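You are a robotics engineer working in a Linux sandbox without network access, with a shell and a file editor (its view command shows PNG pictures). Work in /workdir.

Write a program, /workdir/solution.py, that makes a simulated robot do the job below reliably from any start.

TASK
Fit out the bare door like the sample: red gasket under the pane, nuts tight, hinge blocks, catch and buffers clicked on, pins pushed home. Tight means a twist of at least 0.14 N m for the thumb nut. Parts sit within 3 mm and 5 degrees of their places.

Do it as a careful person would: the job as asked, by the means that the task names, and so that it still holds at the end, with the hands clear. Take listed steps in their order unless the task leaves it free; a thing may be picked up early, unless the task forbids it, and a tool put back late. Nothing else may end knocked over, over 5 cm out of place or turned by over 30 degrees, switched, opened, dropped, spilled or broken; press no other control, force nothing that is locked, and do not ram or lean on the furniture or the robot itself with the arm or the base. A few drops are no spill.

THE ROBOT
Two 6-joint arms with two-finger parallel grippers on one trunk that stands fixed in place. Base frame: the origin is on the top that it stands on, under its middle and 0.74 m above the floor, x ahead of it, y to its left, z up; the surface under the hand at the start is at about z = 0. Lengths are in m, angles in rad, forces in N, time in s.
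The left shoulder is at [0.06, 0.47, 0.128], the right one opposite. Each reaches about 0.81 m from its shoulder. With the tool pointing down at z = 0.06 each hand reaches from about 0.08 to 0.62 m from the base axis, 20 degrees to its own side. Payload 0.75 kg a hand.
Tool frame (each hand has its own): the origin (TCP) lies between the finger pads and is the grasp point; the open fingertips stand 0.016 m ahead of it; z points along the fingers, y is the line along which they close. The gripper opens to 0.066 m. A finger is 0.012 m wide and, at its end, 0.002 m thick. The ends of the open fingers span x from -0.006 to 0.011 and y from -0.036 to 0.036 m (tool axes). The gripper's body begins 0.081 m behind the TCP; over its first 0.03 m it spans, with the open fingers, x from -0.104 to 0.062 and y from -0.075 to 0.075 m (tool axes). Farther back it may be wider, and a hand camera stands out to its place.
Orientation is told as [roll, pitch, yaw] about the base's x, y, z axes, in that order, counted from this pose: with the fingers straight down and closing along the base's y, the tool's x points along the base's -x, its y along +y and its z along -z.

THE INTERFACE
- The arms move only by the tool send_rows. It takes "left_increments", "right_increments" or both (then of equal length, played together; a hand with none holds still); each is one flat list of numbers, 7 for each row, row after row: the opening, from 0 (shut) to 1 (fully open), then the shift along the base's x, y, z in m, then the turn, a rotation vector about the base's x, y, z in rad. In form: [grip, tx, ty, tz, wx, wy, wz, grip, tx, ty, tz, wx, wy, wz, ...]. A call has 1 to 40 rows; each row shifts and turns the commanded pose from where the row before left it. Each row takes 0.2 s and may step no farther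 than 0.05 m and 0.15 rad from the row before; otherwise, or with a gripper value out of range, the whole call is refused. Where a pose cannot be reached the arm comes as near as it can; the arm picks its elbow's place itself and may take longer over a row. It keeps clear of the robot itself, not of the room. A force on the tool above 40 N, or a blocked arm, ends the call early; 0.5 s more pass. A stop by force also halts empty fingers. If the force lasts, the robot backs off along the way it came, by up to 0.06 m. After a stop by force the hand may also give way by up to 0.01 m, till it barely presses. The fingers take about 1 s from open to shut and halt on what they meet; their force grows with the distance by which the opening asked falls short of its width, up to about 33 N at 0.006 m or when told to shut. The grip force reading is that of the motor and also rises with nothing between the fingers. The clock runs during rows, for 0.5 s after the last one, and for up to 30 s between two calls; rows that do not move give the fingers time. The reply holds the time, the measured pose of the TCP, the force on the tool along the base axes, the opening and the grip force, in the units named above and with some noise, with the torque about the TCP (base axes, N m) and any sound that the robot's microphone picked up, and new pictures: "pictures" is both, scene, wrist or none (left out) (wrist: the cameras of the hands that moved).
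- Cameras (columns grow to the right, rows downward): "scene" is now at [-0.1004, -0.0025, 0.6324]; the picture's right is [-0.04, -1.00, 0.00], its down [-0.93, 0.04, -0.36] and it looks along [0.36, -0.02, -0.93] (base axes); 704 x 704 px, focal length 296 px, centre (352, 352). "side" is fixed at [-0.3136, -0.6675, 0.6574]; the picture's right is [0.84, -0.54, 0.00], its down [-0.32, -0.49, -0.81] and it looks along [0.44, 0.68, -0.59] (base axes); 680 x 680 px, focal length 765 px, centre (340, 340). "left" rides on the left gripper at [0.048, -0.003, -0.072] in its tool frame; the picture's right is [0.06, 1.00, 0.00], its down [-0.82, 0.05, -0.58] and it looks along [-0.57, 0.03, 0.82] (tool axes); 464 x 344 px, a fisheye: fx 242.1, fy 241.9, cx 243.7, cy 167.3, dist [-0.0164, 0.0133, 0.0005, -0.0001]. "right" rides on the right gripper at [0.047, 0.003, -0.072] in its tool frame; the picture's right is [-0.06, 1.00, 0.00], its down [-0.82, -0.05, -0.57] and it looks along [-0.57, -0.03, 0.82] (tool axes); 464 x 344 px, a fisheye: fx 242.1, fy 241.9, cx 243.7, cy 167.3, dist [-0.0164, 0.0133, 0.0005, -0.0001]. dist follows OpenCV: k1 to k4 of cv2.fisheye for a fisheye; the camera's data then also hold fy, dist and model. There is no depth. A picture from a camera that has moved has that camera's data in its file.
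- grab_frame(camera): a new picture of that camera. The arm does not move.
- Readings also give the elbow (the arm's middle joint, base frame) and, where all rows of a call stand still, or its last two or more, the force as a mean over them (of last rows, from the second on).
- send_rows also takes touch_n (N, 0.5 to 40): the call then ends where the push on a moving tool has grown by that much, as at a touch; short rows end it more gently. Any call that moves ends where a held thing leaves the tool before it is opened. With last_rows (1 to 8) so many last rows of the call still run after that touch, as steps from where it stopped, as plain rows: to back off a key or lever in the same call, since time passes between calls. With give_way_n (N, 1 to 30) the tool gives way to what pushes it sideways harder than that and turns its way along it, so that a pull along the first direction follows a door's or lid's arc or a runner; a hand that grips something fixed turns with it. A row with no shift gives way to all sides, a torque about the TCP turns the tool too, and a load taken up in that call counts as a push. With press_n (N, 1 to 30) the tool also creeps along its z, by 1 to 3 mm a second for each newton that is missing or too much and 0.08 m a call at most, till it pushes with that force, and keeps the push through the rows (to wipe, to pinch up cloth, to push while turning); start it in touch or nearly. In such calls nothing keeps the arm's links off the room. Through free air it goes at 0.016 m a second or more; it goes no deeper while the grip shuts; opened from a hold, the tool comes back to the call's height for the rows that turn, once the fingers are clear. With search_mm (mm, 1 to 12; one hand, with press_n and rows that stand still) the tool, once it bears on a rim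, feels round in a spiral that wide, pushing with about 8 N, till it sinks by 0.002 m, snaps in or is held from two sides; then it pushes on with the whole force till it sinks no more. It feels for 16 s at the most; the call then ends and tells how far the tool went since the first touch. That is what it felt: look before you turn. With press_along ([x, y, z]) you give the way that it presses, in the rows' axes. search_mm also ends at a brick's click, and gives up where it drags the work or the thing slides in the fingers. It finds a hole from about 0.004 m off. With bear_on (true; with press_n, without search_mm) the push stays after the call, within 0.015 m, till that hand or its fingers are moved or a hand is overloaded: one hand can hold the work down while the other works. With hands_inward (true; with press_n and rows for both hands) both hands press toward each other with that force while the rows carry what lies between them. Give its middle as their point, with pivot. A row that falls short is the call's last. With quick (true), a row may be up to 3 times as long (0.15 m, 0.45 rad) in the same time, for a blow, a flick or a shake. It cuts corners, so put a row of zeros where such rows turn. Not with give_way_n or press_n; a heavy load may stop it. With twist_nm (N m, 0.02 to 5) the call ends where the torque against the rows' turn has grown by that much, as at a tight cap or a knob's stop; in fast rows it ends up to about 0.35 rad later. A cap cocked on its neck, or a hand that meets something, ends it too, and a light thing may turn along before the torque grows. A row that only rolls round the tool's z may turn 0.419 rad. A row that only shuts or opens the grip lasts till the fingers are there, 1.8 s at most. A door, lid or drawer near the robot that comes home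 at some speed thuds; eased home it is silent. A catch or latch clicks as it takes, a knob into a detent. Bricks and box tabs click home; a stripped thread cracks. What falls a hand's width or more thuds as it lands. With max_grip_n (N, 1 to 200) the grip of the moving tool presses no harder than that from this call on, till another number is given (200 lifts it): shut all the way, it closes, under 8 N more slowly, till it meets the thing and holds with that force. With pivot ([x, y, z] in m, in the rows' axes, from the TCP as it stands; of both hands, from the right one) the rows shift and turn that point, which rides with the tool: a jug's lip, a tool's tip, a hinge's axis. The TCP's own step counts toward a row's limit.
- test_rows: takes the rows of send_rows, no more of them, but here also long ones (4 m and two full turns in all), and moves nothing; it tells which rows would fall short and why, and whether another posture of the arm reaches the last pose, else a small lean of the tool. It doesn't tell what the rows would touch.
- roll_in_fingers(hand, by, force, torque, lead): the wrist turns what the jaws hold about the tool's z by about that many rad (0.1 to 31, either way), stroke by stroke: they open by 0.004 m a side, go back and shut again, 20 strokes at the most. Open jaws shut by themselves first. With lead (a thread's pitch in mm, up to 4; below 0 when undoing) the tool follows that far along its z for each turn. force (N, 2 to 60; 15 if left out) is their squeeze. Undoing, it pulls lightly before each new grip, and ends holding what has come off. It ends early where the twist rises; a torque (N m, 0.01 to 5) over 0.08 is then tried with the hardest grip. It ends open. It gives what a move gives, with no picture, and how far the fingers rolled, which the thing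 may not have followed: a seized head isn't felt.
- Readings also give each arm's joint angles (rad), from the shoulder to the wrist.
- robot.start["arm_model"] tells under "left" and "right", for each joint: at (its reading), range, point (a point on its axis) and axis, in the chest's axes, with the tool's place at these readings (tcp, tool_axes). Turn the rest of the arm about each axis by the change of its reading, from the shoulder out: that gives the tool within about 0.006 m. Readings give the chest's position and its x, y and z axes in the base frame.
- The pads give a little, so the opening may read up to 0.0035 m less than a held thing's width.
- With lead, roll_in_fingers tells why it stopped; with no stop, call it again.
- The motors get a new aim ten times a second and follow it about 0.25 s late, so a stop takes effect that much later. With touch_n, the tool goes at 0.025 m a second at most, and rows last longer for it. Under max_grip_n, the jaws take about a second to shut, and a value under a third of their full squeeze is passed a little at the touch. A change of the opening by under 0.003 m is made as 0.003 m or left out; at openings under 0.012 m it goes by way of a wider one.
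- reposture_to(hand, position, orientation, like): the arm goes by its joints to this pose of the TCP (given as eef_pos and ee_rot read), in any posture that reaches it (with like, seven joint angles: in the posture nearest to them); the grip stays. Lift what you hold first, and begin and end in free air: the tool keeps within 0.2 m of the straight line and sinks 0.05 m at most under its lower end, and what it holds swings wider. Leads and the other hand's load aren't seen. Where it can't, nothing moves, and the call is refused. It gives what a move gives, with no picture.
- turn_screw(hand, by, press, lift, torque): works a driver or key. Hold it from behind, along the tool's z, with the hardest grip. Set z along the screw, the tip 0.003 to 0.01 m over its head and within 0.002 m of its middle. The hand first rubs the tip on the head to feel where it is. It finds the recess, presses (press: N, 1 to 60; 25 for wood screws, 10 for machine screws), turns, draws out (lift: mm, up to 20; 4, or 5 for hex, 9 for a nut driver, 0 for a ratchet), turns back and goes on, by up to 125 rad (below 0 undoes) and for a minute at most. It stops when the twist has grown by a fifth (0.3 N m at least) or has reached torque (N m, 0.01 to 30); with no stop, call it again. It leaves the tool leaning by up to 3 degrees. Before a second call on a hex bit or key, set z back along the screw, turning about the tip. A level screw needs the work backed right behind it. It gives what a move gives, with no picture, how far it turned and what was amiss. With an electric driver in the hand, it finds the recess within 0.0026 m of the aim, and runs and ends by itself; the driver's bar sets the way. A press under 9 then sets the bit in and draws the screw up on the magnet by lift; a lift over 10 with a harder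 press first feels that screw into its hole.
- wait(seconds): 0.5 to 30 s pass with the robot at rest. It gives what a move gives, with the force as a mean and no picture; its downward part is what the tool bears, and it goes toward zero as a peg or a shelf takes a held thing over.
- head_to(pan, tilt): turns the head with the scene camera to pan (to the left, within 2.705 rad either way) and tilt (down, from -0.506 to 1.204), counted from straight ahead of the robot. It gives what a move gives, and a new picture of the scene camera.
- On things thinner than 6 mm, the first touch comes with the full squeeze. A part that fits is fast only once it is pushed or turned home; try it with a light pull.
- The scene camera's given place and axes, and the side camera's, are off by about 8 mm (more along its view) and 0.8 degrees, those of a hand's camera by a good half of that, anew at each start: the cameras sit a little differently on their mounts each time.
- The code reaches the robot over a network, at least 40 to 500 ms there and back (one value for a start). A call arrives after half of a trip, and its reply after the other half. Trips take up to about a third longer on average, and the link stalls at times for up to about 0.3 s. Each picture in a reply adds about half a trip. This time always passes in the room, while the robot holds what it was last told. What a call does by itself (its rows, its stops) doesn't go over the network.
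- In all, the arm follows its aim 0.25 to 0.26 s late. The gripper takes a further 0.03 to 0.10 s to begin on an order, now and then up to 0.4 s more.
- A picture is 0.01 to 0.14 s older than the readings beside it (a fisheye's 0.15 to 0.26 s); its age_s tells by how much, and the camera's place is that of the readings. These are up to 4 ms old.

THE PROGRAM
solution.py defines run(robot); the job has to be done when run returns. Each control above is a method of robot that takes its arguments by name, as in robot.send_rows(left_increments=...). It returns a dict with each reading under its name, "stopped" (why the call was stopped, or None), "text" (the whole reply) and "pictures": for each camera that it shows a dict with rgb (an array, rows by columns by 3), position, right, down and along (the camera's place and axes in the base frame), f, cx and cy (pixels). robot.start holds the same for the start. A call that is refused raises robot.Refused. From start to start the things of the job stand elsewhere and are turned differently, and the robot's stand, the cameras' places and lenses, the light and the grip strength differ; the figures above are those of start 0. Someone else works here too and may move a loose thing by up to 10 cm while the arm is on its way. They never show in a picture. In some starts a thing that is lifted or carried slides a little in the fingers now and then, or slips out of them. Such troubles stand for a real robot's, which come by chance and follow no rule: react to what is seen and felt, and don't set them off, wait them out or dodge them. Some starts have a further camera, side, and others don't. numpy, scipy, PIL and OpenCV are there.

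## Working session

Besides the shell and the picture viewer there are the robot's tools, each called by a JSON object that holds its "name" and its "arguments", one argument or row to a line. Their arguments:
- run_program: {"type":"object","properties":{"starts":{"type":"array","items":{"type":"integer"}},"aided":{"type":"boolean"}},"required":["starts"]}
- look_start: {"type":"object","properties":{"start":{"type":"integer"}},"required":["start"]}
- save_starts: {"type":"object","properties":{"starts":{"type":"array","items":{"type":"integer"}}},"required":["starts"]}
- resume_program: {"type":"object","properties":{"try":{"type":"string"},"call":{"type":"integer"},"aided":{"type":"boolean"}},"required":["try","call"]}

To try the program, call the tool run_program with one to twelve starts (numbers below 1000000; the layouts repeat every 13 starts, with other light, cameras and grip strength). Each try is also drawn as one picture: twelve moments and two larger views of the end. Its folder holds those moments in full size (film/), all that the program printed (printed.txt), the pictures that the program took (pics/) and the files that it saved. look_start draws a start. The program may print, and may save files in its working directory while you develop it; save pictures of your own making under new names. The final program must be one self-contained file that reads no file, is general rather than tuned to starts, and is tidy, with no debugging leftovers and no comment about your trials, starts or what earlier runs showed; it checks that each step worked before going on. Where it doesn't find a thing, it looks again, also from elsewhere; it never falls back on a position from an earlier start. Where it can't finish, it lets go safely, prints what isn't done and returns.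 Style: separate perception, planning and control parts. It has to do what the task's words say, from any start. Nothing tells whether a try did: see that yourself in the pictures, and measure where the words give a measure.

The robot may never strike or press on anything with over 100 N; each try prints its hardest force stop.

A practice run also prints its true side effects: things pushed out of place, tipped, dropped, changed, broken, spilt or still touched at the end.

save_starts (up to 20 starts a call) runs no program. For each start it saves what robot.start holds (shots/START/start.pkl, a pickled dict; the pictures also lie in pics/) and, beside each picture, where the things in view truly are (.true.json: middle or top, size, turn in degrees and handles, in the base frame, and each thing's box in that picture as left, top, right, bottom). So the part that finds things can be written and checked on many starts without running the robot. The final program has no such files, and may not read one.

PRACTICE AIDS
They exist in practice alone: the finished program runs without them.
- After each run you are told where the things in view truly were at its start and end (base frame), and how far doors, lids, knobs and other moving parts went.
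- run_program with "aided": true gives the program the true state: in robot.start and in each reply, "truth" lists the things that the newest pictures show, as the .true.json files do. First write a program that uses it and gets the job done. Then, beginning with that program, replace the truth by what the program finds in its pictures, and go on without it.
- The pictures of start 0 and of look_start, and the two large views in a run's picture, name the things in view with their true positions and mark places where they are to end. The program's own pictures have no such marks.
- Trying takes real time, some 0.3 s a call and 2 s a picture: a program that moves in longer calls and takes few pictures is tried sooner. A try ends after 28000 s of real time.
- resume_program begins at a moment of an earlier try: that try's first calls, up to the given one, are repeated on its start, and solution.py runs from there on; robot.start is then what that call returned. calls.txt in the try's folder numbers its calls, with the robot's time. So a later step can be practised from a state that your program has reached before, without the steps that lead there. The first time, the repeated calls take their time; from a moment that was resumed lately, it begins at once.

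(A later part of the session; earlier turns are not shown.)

```bash
cd /workdir; cat src/50_control.py
```

```text
# ======================================================================================================
# Control: the arms
# ======================================================================================================

class Arm:
    """Brings one hand to true poses: it takes up the joints' play and corrects by the readings."""

    PLAY = 1e-3 * np.array([4.2, 11.7, 7.5, 1.5, 1.5, 5.4])
    SAG = 1e-3 * np.array([0, -14, -12, 0, 0, 0])
    FINE = [1, 3, 4, 5]     # the joints that make small moves well; the others move in jerks
    STILL = np.zeros(6)

    def __init__(self, rig, side):
        self.rig, self.side, self.calibration = rig, side, rig.calibration
        self.chain = rig.calibration.chains[side]
        self.joints, self.slack, self.lag, self.opening = None, np.zeros(6), np.zeros(6), FULL_OPENING
        self.grasp = self.held = None   # how it holds a part, and that part's pose in the tool frame
        self.overhang = 0.0             # how much farther the fingertips reach than they seem to
        self.axis = -UP                 # the tool's z as commanded; only turns about it leave the other joints still
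        self.mirror = np.sign(self.chain.axes[5] @ self.chain.tool[:3, 2])
        self.read(rig.robot.start)

    def read(self, reply):
        near = np.array(reply[self.side + "_joint angles"])[Chain.MOVING]
        joints = self.chain.solve(read_pose(reply, self.side), near)
        if self.joints is not None and np.abs(joints - self.joints).max() > 0.002:
            self.calibration.travelled(self.side, joints - self.joints)
        self.joints, self.width = joints, reply[self.side + "_grip_width"]
        self.force = np.array(reply[self.side + "_contact_force"])
        self.torque = np.array(reply[self.side + "_ft_torque"])

    @property
    def pose(self):
        return self.calibration.tool(self.side, self.joints)

    @property
    def roll(self):
        """The last joint's angle, counted the way in which a nut is tightened."""
        return self.mirror * self.joints[5]

    def heading(self, place):
        offset = place - self.chain.shoulder
        return np.arctan2(offset[1], offset[0])

    def swung(self, pose, place):
        """The pose taken to another place without a roll of the wrist."""
        return frame(place, turn_matrix(UP * wrap(self.heading(place) - self.heading(pose[:3, 3]))) @ pose[:3, :3])

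    def joints_for(self, goal):
        heading = self.heading(goal[:3, 3])
        near = [self.mirror * heading, 0.2, 1.5, 0, 1.4, self.mirror * wrap(heading - yaw_of(goal @ FINGERS_DOWN))]
        return self.calibration.joints_for(self.side, goal, np.array(near))

    def between(self, first, last, step, turn_step=0.12):
        """Joint readings, without the first, along a line that bends only to go round the shoulder or the mast."""
        poses = [self.chain.pose(joints) for joints in (first, last)]
        x, y, z = np.transpose([pose[:3, 3] - self.chain.shoulder for pose in poses])
        radii, headings, change = np.hypot(x, y), np.arctan2(y, x), last - first
        turn = abs(change[0] - change[5]) + abs(change[3]) + abs(change[1] + change[2] + change[4])
        count = int(np.ceil(max(length(gap(*poses)[:3]) / step, turn / min(turn_step, 8 * step), 1)))
        rooms, across = np.array([mast_clearance(pose) for pose in poses]), length(gap(*poses)[:2])
        path = []
        for share in np.arange(1, count) / count:
            shares, sweep = np.array([1 - share, share]), np.ptp(headings) / np.pi
            chord = np.sinc(sweep) / np.sum(shares * np.sinc(shares * sweep) / radii)
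            radius, heading = np.clip(chord, min(*radii, 0.22), max(radii)), shares @ headings
            place = self.chain.shoulder + [radius * np.cos(heading), radius * np.sin(heading), shares @ z]
            joints = first + share * change
            pose = frame(place, self.chain.pose(joints)[:3, :3])
            room = min(0.05, *(rooms + 0.3 * across * shares[::-1])) - 0.003
            for _ in range(8):
                pose[:2, 3] += unit(place[:2]) * max(room - mast_clearance(pose), 0)
            path.append(self.chain.solve(pose, joints))
        return path + [last]

    def path(self, goals, step, turn_step=0.12):
        path = [self.joints]
        for goal in goals:
            path += self.between(path[-1], self.joints_for(goal), step, turn_step)
        return path[1:]

    def rows_along(self, path):
        """The rows that lead the joints along the path, and the slack that each leaves in them."""
        joints, slack = self.joints, self.slack
        pose, rows, slacks = self.chain.pose(joints + slack + self.SAG), [], []
        for target in path:
            slack = np.clip(slack + self.PLAY * (target - joints) / 4e-4, -self.PLAY, self.PLAY)
            joints, command = target, self.chain.pose(target + slack + self.SAG)
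            twist = gap(pose, command)
            pieces = int(max(length(twist[:3]) / 0.049, length(twist[3:]) / 0.148)) + 1
            rows += [twist / pieces] * pieces
            slacks += [slack] * pieces
            pose = command
        return rows, slacks

    def increments(self, rows, opening):
        share = np.clip(opening / FULL_OPENING, 0, 1)
        return {self.side + "_increments": [float(value) for row in rows for value in (share, *row)]}

    def can_play(self, rows, opening):
        """Whether the arm gets through these rows without meeting its limits or the robot."""
        try:
            return "fall short" not in self.rig.robot.test_rows(**self.increments(rows, opening))["text"]
        except self.rig.robot.Refused:
            return False

    def can_follow(self, goals, opening):
        for step in (0.04, 0.06, 0.1, 0.2):
            path = self.path(goals, step, 8 * step)
            if len(path) <= 40:
                break
        poses = [self.chain.pose(joints) for joints in [self.joints] + path]
        return self.can_play([gap(a, b) for a, b in zip(poses, poses[1:])], opening)

    def lifted(self, height):
        """The hand's pose at no less than a height: drawn back along its fingers, or as there is room."""
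        here = self.pose
        if here[2, 3] >= height:
            return here
        if length(here[:2, 2]) < 0.1 and mast_clearance(here) > 0.03:
            return hover(here, height)
        above = raised(here, height - here[2, 3])
        asides = [0.04 * np.r_[unit(here[:2, 3] - post), 0] for post in (0, self.chain.shoulder[:2])]
        poses = [hover(here, height), above] + [frame(aside) @ above for aside in asides]
        return next((pose for pose in poses if self.can_follow([pose], self.opening)), poses[0])

    def rising(self, height=CARRY_Z):
        """The way up to a height. It begins straight up, and the shorter so the more the hand leans."""
        here = self.pose
        return [raised(here, 0.015 if length(here[:2, 2]) < 0.1 else 0.004), self.lifted(height)]

    def can_roll(self, angle):
        return self.can_play(self.roll_rows(angle, 0.4), self.opening)

    def send(self, rows, **options):
        reply = self.rig.call("send_rows", **self.increments(rows, self.opening), **options)
        if not reply["stopped"]:
            for row in rows:
                self.axis = turn_matrix(row[3:]) @ self.axis
        elif "twist_nm" not in options:
            self.axis = self.chain.pose(self.joints + self.SAG)[:3, 2]
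        return reply

    def follow(self, path, still=0, pictures=None):
        path = np.clip(path, *self.chain.limits)
        rows, slacks = self.rows_along(path)
        rows = rows + [self.STILL] * still
        for first in range(0, len(rows), 40):
            last = first + 40 >= len(rows)
            reply = self.send(rows[first:first + 40], **({"pictures": pictures} if pictures and last else {}))
            self.slack = slacks[:first + 40][-1]
            if reply["stopped"]:
                raise Trouble(f"the {self.side} hand was stopped: {reply['stopped']}")
        self.lag = path[-1] - self.joints
        if length(gap(self.chain.pose(self.joints), self.chain.pose(path[-1]))[:3]) > 0.03:
            raise Trouble(f"the {self.side} hand falls short")
        return reply

    def move(self, *goals, step=0.035, **options):
        return self.follow(self.path(goals, step), **options)

    def miss(self, goal, point=(0, 0, TIP)):
        """How far a point of the tool is from where the goal has it, and the turn that is missing."""
        return np.r_[apply(goal, point) - apply(self.pose, point), gap(self.pose, goal)[3:]]

    def fine_turns(self, shift, yaw, point):
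        """The turns of the fine joints that shift a point of the tool and turn it about the upright; the lean caused."""
        pose, jacobian = self.chain.walk(self.joints)
        rates = np.vstack([jacobian[:3] + np.cross(jacobian[3:].T, pose[:3, :3] @ point).T, jacobian[5]])
        change = np.zeros(6)
        change[self.FINE] = np.linalg.solve(rates[:, self.FINE], np.r_[shift, yaw])
        return change, jacobian[3:5] @ change

    def aim(self, goal, point, back):
        """Stand off the goal by a small shift, so that the fine joints alone can bring the point there."""
        for _ in range(3):
            off = self.joints_for(goal) + self.fine_turns(back, 0, point)[0]
            self.follow(self.between(self.joints, off, 0.01), still=1)
            miss = self.miss(goal, point)
            lean = miss[3:5] - self.fine_turns(miss[:3], miss[5], point)[1]
            if length(lean) < 0.012 and length(miss[:3] + back) < 0.6 * length(back):
                return

    def steer(self, point, *goals):
        """Bring a point of the tool through nearby goals with the fine joints alone."""
        path = [self.joints]
        for goal in goals:
            miss = self.miss(goal, point)
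            joints = self.joints + self.fine_turns(miss[:3], miss[5], point)[0]
            count = int(np.abs(joints - path[-1])[[1, 4]].max() / 0.009) + 1
            path += list(np.linspace(path[-1], joints, count + 1)[1:])
        return self.follow(path[1:], still=1)

    def descend(self, point, goal):
        """Lower a point of the tool to the goal in short steps. False if it is held up well above it."""
        height, owed = -self.miss(goal, point)[2], 0.0
        for _ in range(7):
            aim = height - 0.006 if height > 0.009 else 0.0
            self.steer(point, raised(goal, aim))
            height = -self.miss(goal, point)[2]
            owed += height - aim
            note('    descend %.1f' % (height * 1e3), 'F', self.force)  #DEV
            if -0.0015 < height < 0.001 or owed > 0.01 or (self.force[2] > 12 and height > aim):
                break
        return height < 0.004

    def sink(self, point, goal):
        """Lower a point of the tool in gentle dips till it is below the goal. False if it is held up on the way."""
        radius = length(self.pose[:2, 3] - self.chain.shoulder[:2])
        dip = np.clip(0.0035 * (radius / 0.35) ** 2, 0.003, 0.007)
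        heights, excess = [-self.miss(goal, point)[2]], 0.0
        while heights[-1] > 0:
            self.steer(point, raised(goal, heights[-1] - dip))
            heights.append(-self.miss(goal, point)[2])
            share = (heights[-2] - heights[-1]) / dip
            excess = excess + self.lag * np.eye(6)[1] if share < 0.7 else 0.0
            note('    dip %.1f: %.2f' % (dip * 1e3, share), self.miss(goal, point)[:3] * -1e3, 'F', self.force)  #DEV
            if share < 0.35 and len(heights) > 2:
                break
        self.slack = self.slack + excess
        return heights[-1] <= 0

    def ease_off(self):
        """Take back what the hand presses with after sink."""
        self.follow([self.joints])

    def touch(self, goal):
        """Set the shut fingers down on what lies at the goal."""
        self.aim(goal, FINGERTIPS, 0.005 * UP)
        return not self.sink(FINGERTIPS, raised(goal, -0.005))

    def roll_rows(self, angle, step):
        count = int(abs(angle) / step) + 1
        return [np.r_[0, 0, 0, self.axis * angle / count]] * count

    def roll_to(self, roll, step=0.41, still=0, **options):
        """Turn the last joint alone."""
        angle = roll - self.roll
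        self.slack = np.r_[self.slack[:5], self.mirror * np.sign(angle) * self.PLAY[5]]
        return self.send(self.roll_rows(angle, step) + [self.STILL] * still, **options)

    def find_axis(self, roll):
        """Roll by about half a turn in free air, and learn the commanded axis from how the wrist sways."""
        joints, angle = self.joints, roll - self.roll
        self.roll_to(roll, still=1)
        across = np.linalg.svd(self.axis[None])[2][1:].T
        rates = np.linalg.inv(self.chain.walk(joints)[1])[3:5, 3:]
        sway = rates @ np.cross(self.axis, ((turn_matrix(self.axis * angle) - np.eye(3)) @ across).T).T
        error = across @ np.linalg.solve(sway, (self.joints - joints)[3:5])
        note('  axis error', error * 1e3, 'sway', (self.joints - joints) * 1e3)  #DEV
        self.axis = unit(self.axis + turn_matrix(self.axis * angle) @ error)

    def press(self, force, along=-UP, rows=8, aside=STILL, **options):
        """Creep along a direction until the hand pushes with this force, and make a small twist aside meanwhile."""
        rows = [aside / 2] * 2 + [self.STILL] * (rows - 2)
        return self.send(rows, press_n=force, press_along=[float(x) for x in along], **options)

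    def grip(self, opening):
        self.opening = opening
        return self.send([self.STILL])

    def view(self, reply=None):
        """What the hand's camera shows, in a reply or now."""
        reply = reply or self.rig.robot.grab_frame(camera=self.side)
        view = View(reply["pictures"][self.side])
        view.pose = self.calibration.camera(self.side, self.joints)
        view.clear = finger_cover(view, self.calibration.mount(self.side), self.width)
        return view.without(FOOT, self.chain.foot)

    def look(self, *goals, **options):
        return self.view(self.move(*goals, still=2, pictures="wrist", **options))

    @property
    def parking(self):
        side = np.sign(self.chain.shoulder[1])
        return hand_pose(0.30, 0.62 * side, 0.2, 0.5 * side)

    def park(self):
        """Lift the hand and take it out of the way of the other hand and of the head's camera."""
        here, side = self.pose, np.sign(self.chain.shoulder[1])
        if length(gap(here, self.parking)[:3]) > 0.05:
            beside = [self.swung(here, np.array([0.2, 0.24 * side, 0.18]))] if here[1, 3] * side < 0.2 else []
            self.move(self.lifted(0.11), *beside, self.parking, step=0.045)


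class Rig:
    """The robot, with all that is known of where its hands and the door are."""

    def __init__(self, robot):
        self.robot = robot
        self.calibration = Calibration(robot.start)
        self.arms = [Arm(self, side) for side in ("right", "left")]
        self.sounds, self.done = [], []

    def other(self, arm):
        return self.arms[1 - self.arms.index(arm)]

    def heard(self, sound):
        return any(sound in str(sounds) for sounds in self.sounds)

    def call(self, control, **arguments):
        try:
            reply = getattr(self.robot, control)(**arguments)
        except self.robot.Refused as refusal:
            raise Trouble(f"a move was refused: {refusal}") from refusal
        for arm in self.arms:
            arm.read(reply)
        if reply.get("heard"):
            self.sounds.append(reply["heard"])
        return reply
```

```bash
cd /workdir; cat src/40_plan.py
```

```text
# ======================================================================================================
# Planning
# ======================================================================================================

@dataclass(frozen=True, eq=False)
class Seat:
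    """Where a part belongs, in the door's frame."""
    kind: Kind
    place: tuple
    entry: float = 0.0          # how far short of its place the part first meets its guides
    yaws: tuple = (0, np.pi)    # the turns at which it may be brought in, the better ones first
    behind: float = 0.0         # how far behind the place the part's frame lies

    def pose(self, yaw=None):
        return flat(*self.place, self.yaws[0] if yaw is None else yaw) @ flat(-self.behind, 0)

    def __str__(self):
        return f"{self.kind.name} at ({1e3 * self.place[0]:.0f}, {1e3 * self.place[1]:.0f}) mm on the door"


ACROSS = (np.pi / 2, -np.pi / 2)
SLANTED = (np.pi / 4, -np.pi / 4, 3 * np.pi / 4, -3 * np.pi / 4)
ANY = tuple(np.radians(np.arange(0, 360, 30)))

SEATS = (Seat(GASKET, (0, 0, 0.002), 0.009), Seat(PANE, (0, 0, 0.006), 0.005),
         *(Seat(BAR, (0, v, 0.012), 0.020) for v in (0.031, -0.031)),
         *(Seat(NUT, (u, v, 0.020), 0.012, ANY) for u in (0.036, -0.036) for v in (0.031, -0.031)),
         *(Seat(BLOCK, (u, 0.052, 0.002), 0.007) for u in (-0.098, 0.098)),
         Seat(CATCH, (0, -0.057, 0.002), 0.007),
         *(Seat(BUFFER, (u, v, 0.002), 0.009, yaws + SLANTED)
           for u in (0.104, -0.104) for v, yaws in ((0, (0, np.pi)), (-0.052, ACROSS))),
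         *(Seat(PIN, (u, 0.052, 0.020), PIN_TIP - PIN_HEAD / 2, (yaw,)) for u, yaw in ((-0.08, np.pi), (0.08, 0))))

POSTS = np.array([seat.place[:2] for seat in SEATS if seat.kind in (NUT, BLOCK, CATCH, BUFFER)]
                 + [(u, v) for u in (-0.06, 0.06) for v in (-0.004, 0.004)])    # what stands up from the bare door

REACH = 0.565               # from the shoulder to the wrist, seen from above
WRIST = 0.2                 # from the wrist to the TCP
CARRY_Z = 0.085             # the TCP's height on its way
FINGERTIPS = np.array([0.003, 0, TIP])
PIN_GRIP = 0.015            # from the middle of a pin's head to that of the fingertips

# Points on the widest parts of the hand, in the tool frame: its rail, its bracket and its camera.
HULL = 1e-3 * np.array([[x, y, -81] for x in (-30, 16, 62) for y in (-75, -38, 0, 38, 75)]
                       + [[x, y, z] for x, z in ((-104, -81), (-67, -81), (75, -60)) for y in (-20, 20)])
OPEN_TIPS = FINGERTIPS + [[0, -0.036, 0], [0, 0.036, 0]]


@dataclass(frozen=True)
class Grasp:
    """A way to hold a part: turned about the upright, and leaning about the line along which the fingers close."""
    kind: Kind
    turn: float = 0.0
    lean: float = 0.0
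    skew: float = 0.0       # a further turn of the hand, which the part follows as the fingers shut
    along: float = 0.0      # how far from the part's middle it is held
    across: float = 0.0
    spare: float = 0.014    # how much wider than the part the fingers open

    @property
    def crosswise(self):
        """Whether the fingers hold other sides than those that stay free on the door."""
        return not self.kind.round and abs(np.sin(self.turn)) > 0.5

    @property
    def width(self):
        if self.kind in (GASKET, PIN):
            return GASKET_WALL if self.kind is GASKET else PIN_SHAFT
        return self.kind.size[0 if (self.kind is CATCH) != self.crosswise else 1]

    @property
    def opening(self):
        return min(self.width + self.spare + 0.016 * abs(self.skew), FULL_OPENING)

    @property
    def final(self):
        """Whether the part can go to its seat in this grasp."""
        if self.kind in SHEETS:     # the fingers have to stay between the studs
            return abs(self.along) + 0.028 * abs(self.lean) < 0.016
        return not (self.crosswise or self.lean or (self.kind is PIN and self.turn))

    @property
    def tool(self):
        """The tool's pose in the part's frame. A pin is held by its shaft, its tip under the camera."""
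        along, yaw = {PIN: (PIN_GRIP, np.pi), CATCH: (0, np.pi / 2)}.get(self.kind, (self.along, 0))
        pads = flat(along, self.across, self.kind.tips + 0.005 * abs(self.lean), yaw + self.turn + self.skew)
        return pads @ frame(turn=(0, self.lean, 0)) @ FINGERS_DOWN @ frame(-FINGERTIPS * [self.kind is not NUT, 1, 1])


def grasps_of(kind):
    turns = ANY if kind.round else (0, np.pi) + ACROSS * (kind in (BLOCK, CATCH))
    alongs = (0, 0.014, -0.014, 0.028, -0.028) + (0.042, -0.042) * (kind is BAR) if kind in SHEETS else (0,)
    walls = np.array([1, -1]) * (GASKET.size[1] - GASKET_WALL) / 2 if kind is GASKET else (0,)
    grasps = [Grasp(kind, turn, lean, 0, along, across)
              for turn, lean, along, across in product(turns, (0, 0.3, -0.3, 0.55, -0.55), alongs, walls)]
    narrow = [grasp for grasp in grasps if kind is CATCH and grasp.crosswise and grasp.lean]
    return grasps + [replace(grasp, skew=skew) for grasp in narrow for skew in (0.4, -0.4)]


def hover(pose, height=CARRY_Z):
    """The pose drawn back along the fingers to a height."""
    return pose @ frame((0, 0, (height - pose[2, 3]) / pose[2, 2]))


def reaches(arm, pose):
    """Whether the pose lies within the arm's length and the turn of its wrist."""
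    return (length(apply(pose, (0, 0, -WRIST))[:2] - arm.chain.shoulder[:2]) < REACH
            and abs(arm.joints_for(pose)[5]) < 2.85)


def stand_clearance(stand, pose):
    """How far the hand keeps from the sloping stand and the sample on it."""
    front, right, left = stand
    x, y, z = apply(pose, np.vstack([HULL, OPEN_TIPS])).T
    return np.max([(z - 0.075 - 1.19 * (x - front)) / 1.55, front - 0.02 - x, right - y, y - left], axis=0).min()


def mast_clearance(pose):
    """How far the hand keeps from the axis of the robot's mast."""
    return length(apply(pose, HULL)[:, :2]).min()


def awkwardness(arm, stand, pose):
    """The cost of a pose: near the stand, the mast or the arm's own foot, or with far to turn. Infinite if barred."""
    room = stand_clearance(stand, pose)
    if room < 0.004 or not reaches(arm, pose):
        return np.inf
    shoulder = arm.chain.shoulder[:2]
    rooms = np.array([room, mast_clearance(pose) - 0.02, length(apply(pose, HULL)[:, :2] - shoulder).min() - 0.06,
                      length(apply(pose, FINGERTIPS)[:2] - shoulder) - FOOT.size[0] / 2])
    return 60 * np.maximum(0.025 - rooms, 0).sum() + 0.15 * abs(arm.joints_for(pose)[5] - arm.joints[5])


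def juts_up(door, points):
    """Whether the door has its rim or one of its posts at these points."""
    posts = length(apply(inverse(door), points)[:, None, :2] - POSTS).min(1) < 0.007
    return posts | (on_door(door, points, 0.002) & ~on_door(door, points, -0.004))


def crowding(view, door, part, grasp):
    """The share of the ground under the open fingers that other things take up."""
    steps = np.linspace(0, 0.02, 9)
    spots = np.array([(x, sign * (grasp.opening / 2 - 0.003 + step), TIP)
                      for step in steps for x in (-0.007, -0.002, 0.003, 0.008, 0.013) for sign in (-1, 1)])
    spots = apply(part.pose @ grasp.tool, spots) * [1, 1, 0] + UP * (part.pose[2, 3] + 0.003)
    pixels = view.project(spots)
    free = np.maximum(view.sample(view.paint(part.ground), pixels), view.sample(view.paint("mat"), pixels))
    known = view.sample(view.without(part.kind, part.pose).clear, pixels) * view.shows(pixels)
    taken = np.maximum((1 - free) * known, juts_up(door, spots) * (part.ground != "green"))
    return np.average(taken, weights=np.repeat(np.linspace(3, 0.5, len(steps)), 10))


def plan_route(arm, stand, goal, opening, height=CARRY_Z):
    """Poses that lead over the things on the bench to above the goal; None if the arm cannot get down to it."""
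    here = arm.pose
    lift = [arm.lifted(height)] if here[2, 3] < height - 0.01 else []
    open_spot = np.array([0.2, np.sign(arm.chain.shoulder[1]) * 0.22, 0.14])
    detour = [arm.lifted(0.12), arm.swung(here, open_spot), arm.swung(goal, open_spot), hover(goal, 0.12)]
    margin = [goal] + [frame((x, y, -0.01)) @ goal for x, y in 0.004 * np.array([(1, 1), (-1, 1), (-1, -1), (1, -1)])]
    if length((hover(goal) - hover(here))[:2, 3]) < 0.01 and length(gap(here, goal)[3:]) < 0.1:
        lift = []
    for route in (lift + [hover(goal, height)], detour + [hover(goal, height)]):
        path = arm.path(route, 0.04, 0.3)
        if (min(stand_clearance(stand, arm.chain.pose(joints)) for joints in path[len(path) // 4:]) > 0
                and arm.can_follow(route + margin, opening)):
            return route
    return None


def best_of(arm, stand, options, opening, height=CARRY_Z):
    """The cheapest of (choice, tool pose, extra cost) that the arm gets to, and the route; None if there is none."""
    costs = [awkwardness(arm, stand, pose) + extra for _, pose, extra in options]
    for index in np.argsort(costs)[:40]:
        choice, pose, _ = options[index]
        route = np.isfinite(costs[index]) and plan_route(arm, stand, pose, opening(choice), height)
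        if route:
            return choice, route
    return None


def plan_grasp(arm, stand, part, failed, view=None, height=CARRY_Z):
    """A grasp, unlike the tool poses that have failed, and the route to it."""
    def cost(grasp):
        crowd = crowding(view, arm.calibration.door, part, grasp) if view else 0
        tried = sum(length((pose - part.pose @ grasp.tool)[:3, 3]) < 0.007 for pose in failed)
        return (3 * (not grasp.final) + 4 * abs(grasp.lean) + abs(grasp.skew) + 40 * abs(grasp.along)
                + 15 * crowd + 2 * tried)

    grasps = [replace(grasp, spare=0.009) if part.astray else grasp for grasp in grasps_of(part.kind)]
    options = [(grasp, part.pose @ grasp.tool, cost(grasp)) for grasp in grasps]
    return best_of(arm, stand, options, lambda grasp: grasp.opening, height)


def plan_seating(arm, stand, door, seat, held):
    """The turn at which a part that lies so in the hand is brought to its seat, and the route there."""
    options = [(yaw, door @ seat.pose(yaw) @ inverse(held), 1.5 * (seat.kind is BUFFER and yaw in SLANTED))
               for yaw in seat.yaws]
    if seat.kind is PIN:    # the hand goes as far as the block
        options = [(yaw, door @ seat.pose(yaw) @ flat(-0.014 * bool(seat.entry), 0) @ inverse(held),
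                    abs(wrap(yaw, np.pi))) for yaw in seat.yaws]
    return best_of(arm, stand, options, lambda _: Grasp(seat.kind).opening)


def plan_stroke(arm, stand):
    """The least and the greatest roll of the wrist at which the hand, where it is, keeps clear of things."""
    def free(roll):
        poses = [arm.pose @ flat(0, 0, 0, angle) for angle in np.linspace(0, roll - arm.roll, 12)]
        return min(stand_clearance(stand, pose) for pose in poses) > 0.004 and arm.can_roll(roll - arm.roll)

    return [next((roll for roll in np.linspace(end, arm.roll, 5)[:-1] if free(roll)), arm.roll) for end in (-2.85, 2.85)]


def passing_seat(kind, door, giver, taker):
    """A spot between the glazing bars where one hand can lay a part for another."""
    def stretch(u):
        spans = [length(apply(door, (u, 0, 0))[:2] - arm.chain.shoulder[:2]) for arm in (giver, taker)]
        return max(*spans, 0.545) + 0.1 * abs(u)

    def suits(yaw):     # a pin can go to its seat one way round only
        return (reaches(giver, door @ seat.pose(yaw) @ inverse(giver.held))
                and all(reaches(taker, door @ seat.pose(yaw + off) @ Grasp(PIN).tool) for off in (-0.25, 0, 0.25)))

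    leeway, v = {BAR: (0, -0.004), CATCH: (0.03, 0), PIN: (0.028, 0)}.get(kind, (0.04, 0))
    place = min(np.linspace(-1, 1, 9) * leeway, key=stretch), v, GROUNDS["green"]
    if kind is not PIN:
        return Seat(kind, place, 0, (0, np.pi) if kind in (BAR, CATCH) else ACROSS)
    seat = Seat(PIN, place, 0, tuple(map(sum, product((0, np.pi), np.linspace(-0.5, 0.5, 5)))), PIN_GRIP)
    return replace(seat, yaws=tuple(filter(suits, seat.yaws)) or seat.yaws)


def plan_view(arm, stand, place):
    """The route to a pose from which the hand's camera overlooks a place on the bench."""
    offset = place[:2] - arm.chain.shoulder[:2]
    spot = arm.chain.shoulder[:2] + unit(offset) * np.clip(length(offset), 0.2, 0.5)
    poses = [hand_pose(*unit(spot) * max(length(spot), 0.15), 0.16, yaw) for yaw in ANY]
    options = [(pose, pose, 60 * max(apply(inverse(pose), place)[0], 0)) for pose in poses]     # it sees little behind
    plan = best_of(arm, stand, options, lambda _: FULL_OPENING, 0.16)
    return plan and plan[1]


def plan_pin_view(arm, stand, door, seat):
    """The route to a pose from which a pin's tip is seen to stand out beyond the door's rim."""
    options = []
    for yaw in seat.yaws[0] + np.array([np.pi / 2, 0, -np.pi / 2]):
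        camera = np.array([np.sign(seat.place[0]) * 0.055, seat.place[1] - 0.02 * np.sin(yaw), 0.075])
        pose = door @ hand_pose(*camera, yaw) @ frame((-0.048, 0, 0))
        options.append((pose, pose, 0))
    return best_of(arm, stand, options, lambda _: FULL_OPENING)


def plan_hold(arm, stand, door, seat):
    """A pose at which the shut fingers press on the far hinge block, clear of the hand at a pin; and the route."""
    end = -np.sign(seat.place[0])
    top = apply(door, (end * 0.098, seat.place[1], FLOOR_Z + BLOCK.size[2]))
    pusher = door @ seat.pose() @ flat(-0.06, 0) @ Grasp(PIN).tool
    taken = np.vstack([apply(raised(pusher, rise), HULL) for rise in (0, 0.025, 0.05)])
    options = []
    for swing, lean, yaw in product((-0.5, 0, 0.5, 1, 1.5), (0.5, 0.68), ANY):
        away = door[:3, :3] @ (end * np.cos(swing), -np.sin(swing), 0)
        spot = top + 0.0045 * away      # the leaning fingers skid a little under load
        pose = frame(spot, lean * np.cross(UP, away)) @ hand_pose(0, 0, 0, yaw) @ frame(-FINGERTIPS)
        hull = apply(pose, HULL)
        apart, bend = length(hull[:, None] - taken).min(), arm.joints_for(pose)[4]  # a straight wrist steers badly
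        wants = np.maximum([0.05 - apart, 0.045 - hull[:, 2].min(), 0.3 - bend], 0)
        options.append((pose, pose, wants @ (150, 200, 8) + 0.6 * abs(swing)))
    return best_of(arm, stand, options, lambda _: 0, 0.11)
```

```bash
cd /workdir; sed -n 1,300p src/65_fitter.py
```

```text
# ======================================================================================================
# Control: handling the parts
# ======================================================================================================

class Lost(Trouble):
    """A part is not where it should be. If it has strayed, `part` tells about where to look for it."""

    def __init__(self, message, part=None):
        super().__init__(message)
        self.part = part


class Handler:
    """Picks parts up, watches them in the hand and sets them down."""

    # Offsets, along and across, at which a part is tried on its guides, one after the other.
    TRIALS = [(0, 0)] * 3 + [(radius * np.cos(angle), radius * np.sin(angle))
                             for radius, count in ((0.0011, 6), (0.002, 7))
                             for angle in 2 * np.pi * 0.43 * np.arange(count)]

    def __init__(self, rig, lookout):
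        self.rig, self.lookout, self.calibration = rig, lookout, rig.calibration
        self.stand = lookout.bench.stand
        self.failed = []        # tool poses at which no part came into the hand
        self.origin = None      # the held part as it lay on level ground

    def close_in(self, arm, part):
        """Bring the open hand over a part, following it if it is moved. Gives the part and the grasp."""
        kind = part.kind
        for _ in range(4):
            arm.opening, place = FULL_OPENING, part.pose[:3, 3]
            plan = plan_grasp(arm, self.stand, part, self.failed, height=0.11)
            view = arm.look(*plan[1]) if plan else None
            part = view and self.lookout.recognise(arm, view, part)
            if not part:
                view, part = self.lookout.look_for(arm, kind, place)
            if not part:
                raise Lost(f"the {kind.name} is not where it was seen")
            plan = plan_grasp(arm, self.stand, part, self.failed, view)
            if not plan:
                raise Trouble(f"the {kind.name} is out of the {arm.side} hand's reach")
            grasp, route = plan
            note('  grasp turn %.0f lean %.1f at %.0f %.0f crowd %.2f' % (np.degrees(grasp.turn), grasp.lean, grasp.along * 1e3, grasp.across * 1e3, crowding(view, self.calibration.door, part, grasp)), len(route))  #DEV
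            arm.opening, goal = grasp.opening, part.pose @ grasp.tool
            self.failed.append(goal)
            above = hover(goal, goal[2, 3] + max(kind.size[2] - kind.tips + 0.012, 0.025))
            found = self.lookout.locate(arm, arm.look(*route, above), part)
            if found:
                return found, grasp
        raise Lost(f"the {kind.name} cannot be made out")

    def take(self, arm, part):
        self.rig.other(arm).park()
        self.rig.robot.tag = 'take ' + part.kind.name; note('TAKE', arm.side, part.kind.name, part.pose[:3, 3] * 1e3)  #DEV
        part, grasp = self.close_in(arm, part)
        kind, goal = part.kind, raised(part.pose @ grasp.tool, arm.overhang)
        arm.aim(goal, FINGERTIPS, (0.018 if part.astray else 0.005) * UP)
        if not (arm.descend(FINGERTIPS, goal) and self.pinch(arm, grasp)):
            raise Lost(f"the fingers do not get round the {kind.name}", part)
        note('  gripped w %.1f' % (arm.width * 1e3), 'miss', arm.miss(goal) * 1e3, 'F', arm.force)  #DEV
        planned = inverse(replace(grasp, skew=0).tool)
        arm.held = nudged(planned, gap(planned, inverse(arm.pose) @ part.pose) * [1, 0, 1, 0, 1, 0])
        if kind.round:
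            arm.held = arm.held @ flat(0, 0, 0, grasp.turn)
        if not self.origin or not (part.astray or (kind in SHEETS and not grasp.final)):
            self.origin = replace(part, pose=arm.pose @ arm.held)
        arm.grasp = grasp
        self.lookout.bench.forget(part)
        view = arm.look(*arm.rising(), step=0.02)
        self.check_hold(arm, view, doubt=10 if part.astray else 4)
        self.failed.pop()

    @staticmethod
    def pinch(arm, grasp):
        """Shut the fingers; again and a little higher if they catch something under a flat part as well."""
        for _ in range(3):
            arm.grip(0)
            note('  pinch w %.1f' % (arm.width * 1e3))  #DEV
            if grasp.kind not in SHEETS or arm.width < grasp.width + 0.001:
                return True
            arm.grip(grasp.opening)
            arm.steer(FINGERTIPS, raised(arm.pose, 0.002))
        return False

    def check_hold(self, arm, view, doubt=1):
        """See that the part is still in the hand, and how it lies there."""
        def fit(slide, tilt, reaches):
            along_pads = np.abs(arm.held[:3, :3].T)
            spread = np.r_[along_pads @ [slide, 0.0002 * doubt, slide],
                           along_pads @ [tilt if kind is GASKET else 0.005, 0.005 if kind is NUT else tilt, 0.005 * doubt]]
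            return fit_pose(view, kind, lying, spread, reaches)

        kind, lying = arm.grasp.kind, arm.pose @ arm.held
        still, slid = fit(0.00025 * doubt, 0.005 * doubt, (4, 3, 2)), fit(0.004, 0.15, (14, 7, 4, 2))
        note('  held', *('| %s %s' % (' '.join(fs(f).split(' ', 4)[:4]), f.values * 1e3 if f else '') for f in (still, slid)), 'w %.1f' % (arm.width * 1e3))  #DEV
        if arm.width < min(0.6 * arm.grasp.width, arm.grasp.width - 0.004):
            arm.grasp = None
            raise Lost(f"the {kind.name} has left the hand", Part(kind, flat(*lying[:2, 3], 0, yaw_of(lying)), "mat"))
        margin = 0.08
        if on_door(self.calibration.door, lying[:3, 3], 0.03):  # shadows there mislead, and it is as pale as the catch
            margin = np.inf if kind is CATCH else 0.3
        if slid and slid.share > 0.8 and (not still or still.surprise > 25 or slid.share > still.share + margin):
            note('  SLID')  #DEV
            arm.held = arm.held @ nudged(np.eye(4), slid.values)
        elif still and still.share > 0.8:
            arm.held = arm.held @ nudged(np.eye(4), still.values)

    def goal(self, arm, pose):
        """The tool's pose that has the held part at a pose in the door's frame."""
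        return self.calibration.door @ pose @ inverse(arm.held)

    def short_of(self, arm, pose):
        """The held part's place in the frame of its seat."""
        return (inverse(self.calibration.door @ pose) @ arm.pose @ arm.held)[:3, 3]

    def present(self, arm, seat, short):
        """Bring the part to a shift short of its seat, looking at the door and at the part. Gives the seat's pose."""
        self.rig.robot.tag = 'place ' + seat.kind.name; note('PLACE', arm.side, seat)  #DEV
        for _ in range(3):
            plan = plan_seating(arm, self.stand, self.calibration.door, seat, arm.held)
            if not plan:
                raise Trouble(f"the {arm.side} hand cannot get there")
            pose = seat.pose(plan[0])
            near = pose @ frame(short)
            if self.glance(arm, *plan[1][:-1], hover(self.goal(arm, near))) and self.glance(arm, self.goal(arm, near)):
                return pose
            self.lookout.find_door(arm)
        raise Trouble("the door cannot be made out")

    def glance(self, arm, *goals):
        view = arm.look(*goals, step=0.03 if len(goals) > 1 else 0.015)
        seen = self.lookout.see_door(arm, view)
        self.check_hold(arm, view)
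        return seen

    def enter(self, arm, seat, pose):
        """Lower the part onto its guides, trying beside the spot until it goes in."""
        depth = min(0.45 * seat.entry, 0.0035)
        for number, trial in enumerate(self.TRIALS):
            if number % 5 == 1:
                self.calibration.doubt(self.calibration.DOOR, 0.001, 0.01)
                self.glance(arm, self.goal(arm, raised(pose, seat.entry + 0.01)))
            if number == 2 and seat.kind not in (GASKET, PANE):
                self.feel_guides(arm, seat, pose)
            foot, rim = arm.held[:3, 3], self.goal(arm, pose @ frame((*trial, seat.entry)))
            if number < 3 or number % 5 == 1:
                arm.aim(rim, foot, 0.003 * UP)
            else:
                arm.steer(foot, raised(rim, 0.003))
            entered = arm.sink(foot, raised(rim, -depth))
            note('  enter', np.array(trial) * 1e3, 'at', self.short_of(arm, pose) * 1e3, 'tilt', arm.miss(rim)[3:] * 1e3, 'F', arm.force)  #DEV
            if entered:
                return
        raise Trouble("it does not go in")

    def feel_guides(self, arm, seat, pose):
        """Set the part down on top of its guides, well beside the spot, to learn how low it truly hangs."""
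        foot = arm.held[:3, 3]
        top = self.goal(arm, frame((0, -0.0045 * np.sign(seat.place[1] + 1e-6), seat.entry)) @ pose)
        arm.move(raised(arm.pose, 0.012), step=0.006)
        arm.aim(top, foot, 0.008 * UP)
        if not arm.sink(foot, raised(top, -0.005)):
            error = self.short_of(arm, pose)[2] + 0.0005 - seat.entry
            note('  FELT error %.1f' % (error * 1e3))  #DEV
            arm.held = arm.held @ frame((0, 0, -error))
        arm.move(raised(arm.pose, 0.006), step=0.006)

    def lower(self, arm, pose):
        """Lower the part until it rests."""
        for _ in range(8):
            height = self.short_of(arm, pose)[2]
            arm.move(self.goal(arm, raised(pose, max(height - 0.007, -0.002))), step=0.003)
            note('  lower', self.short_of(arm, pose) * 1e3, 'F', arm.force)  #DEV
            now = self.short_of(arm, pose)[2]
            if now < 0 or arm.force[2] > 18 or (height - now < 0.001 and (height < 0.004 or arm.force[2] > 8)):
                break
        if arm.force[2] > 18:
            arm.press(5)

    @staticmethod
    def release(arm, spare=0.008):
        opening, arm.grasp = arm.grasp.width + spare, None
        arm.grip(opening)

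    def look_over(self, arm, seat):
        """Bring the empty hand to above a seat, and look down at the door."""
        here, door = arm.pose, self.calibration.door
        route = [raised(here, 0.02)] * int(here[2, 3] < 0.07) + [arm.lifted(0.09)]
        if length(apply(door, seat.place)[:2] - here[:2, 3]) > 0.06:
            plan = plan_seating(arm, self.stand, door, seat, inverse(Grasp(seat.kind).tool))
            if not plan:
                raise Trouble(f"the {arm.side} hand cannot get there")
            arm.move(*plan[1])
            route = [arm.lifted(0.09)]
        return self.lookout.look_at_door(arm, *route, step=0.012)

    def pass_on(self, arm, taker):
        """Lay the part on the pane for the taker. Gives it as it lies there."""
        kind = arm.grasp.kind
        seat = passing_seat(kind, self.calibration.door, arm, taker)
        self.lower(arm, self.present(arm, seat, (0, 0, 0.026)))
        lying = arm.pose @ arm.held
        self.release(arm, 0.01)
        arm.move(*arm.rising(), step=0.012)
        return Part(kind, flat(*lying[:2, 3], 0, yaw_of(lying)) @ kind.lying_on("green"), "green")

    def put_back(self, arm):
        """Lay the part down where it was taken from. Gives it as it lies there."""
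        goal = self.origin.pose @ inverse(arm.held)
        route = plan_route(arm, self.stand, goal, arm.opening)
        if route:
            arm.move(*route, hover(goal, goal[2, 3] + 0.015))
            arm.aim(goal, FINGERTIPS, 0.005 * UP)
        else:
            goal = raised(arm.pose, -(arm.pose @ arm.held)[2, 3])
        arm.sink(FINGERTIPS, raised(goal, 0.001))
        self.release(arm)
        arm.move(*arm.rising(), step=0.012)
        return self.origin


# ======================================================================================================
# Control: fitting the parts
#
# Each way of fitting has two steps: put, which leaves the held part on its seat, and finish, which makes
# it fast and checks it, and may be repeated.
# ======================================================================================================

class Laying(Handler):
    """The gasket, the pane and the glazing bars."""

    def put(self, arm, seat):
        pose = self.present(arm, seat, (0, 0, max(seat.entry + 0.007, STUD_Z + 0.006 - seat.place[2])))
        self.calibration.window_open = False
        self.enter(arm, seat, pose)
        self.lower(arm, pose)
        along, _, height = self.short_of(arm, pose)
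        if height > (0.008 if abs(along) < 0.0016 else 0.0012):     # it may have slid off onto a guide
            raise Trouble("it does not go down")
        self.release(arm)

    @staticmethod
    def beds(kind, twist):
        """Whether a part that is seen this far off its seat lies flat between its guides."""
        play = 0.0027 if kind is BAR else 0.0017
        higher_end = twist[2] + abs(twist[4]) * kind.size[0] / 2
        return higher_end < 0.0022 and np.all(np.abs(twist) < [play, play, 0.0045, 0.08, 0.07, 0.05])

    def finish(self, arm, seat):
        view = self.look_over(arm, seat)
        for again in (False, True):
            if again:
                view = self.lookout.look_at_door(arm, self.lookout.over_door(arm, 0, 0.03, 0.1, -0.7))
            pose = self.calibration.door @ seat.pose()
            fit = fit_pose(view, seat.kind, pose, [0.002, 0.002, 0.002, 0.03, 0.03, 0.03], (8, 4, 2))
            note('  SEATED', fs(fit), fit.values * 1e3 if fit else '')  #DEV
            if fit and fit.share > 0.55 and fit.gaps <= 1 and self.beds(seat.kind, fit.values):
                return
        pose = pose @ nudged(np.eye(4), fit.values if fit else np.zeros(6))
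        raise Lost("it does not lie in its place", Part(seat.kind, pose, "steel", propped=True))


class Clicking(Handler):
    """The hinge blocks, the catch and the buffers."""

    def snaps(self, arm, forces):
        """Press down, harder each time, until a snap is heard."""
        for force in forces:
            if self.rig.heard("snap"):
                break
            arm.press(force)
            note('  press', force, 'z %.1f' % (1e3 * arm.pose[2, 3]), 'F', arm.force)  #DEV
        arm.press(1)
        return self.rig.heard("snap")

    def put(self, arm, seat):
        pose = self.present(arm, seat, (0, 0, 0.018))
        self.rig.sounds.clear()
        self.enter(arm, seat, pose)
        self.snaps(arm, (15, 21))
        note('  relaxed', self.short_of(arm, pose) * 1e3, 'F', arm.force)  #DEV
        self.release(arm, 0.007)

    def finish(self, arm, seat):
        """If it has not snapped on yet, press it from above with shut fingers."""
        self.look_over(arm, seat)
        if not self.rig.heard("snap"):
            top = apply(self.calibration.door @ seat.pose(), (0, 0, seat.kind.size[2] + arm.overhang))
            goal = hand_pose(*top, yaw_of(arm.pose @ FINGERS_DOWN)) @ frame(-FINGERTIPS)
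            arm.opening = 0
            arm.move(raised(goal, 0.015), step=0.012)
            snapped = arm.touch(raised(goal, 0.002)) and self.snaps(arm, (21, 27, 33))
            note('  pressed from above', snapped, arm.miss(goal) * 1e3)  #DEV
            arm.move(*arm.rising(), step=0.015)
            if not snapped:
                raise Lost("it does not snap on", Part(seat.kind, self.calibration.door @ seat.pose(), "steel"))
```

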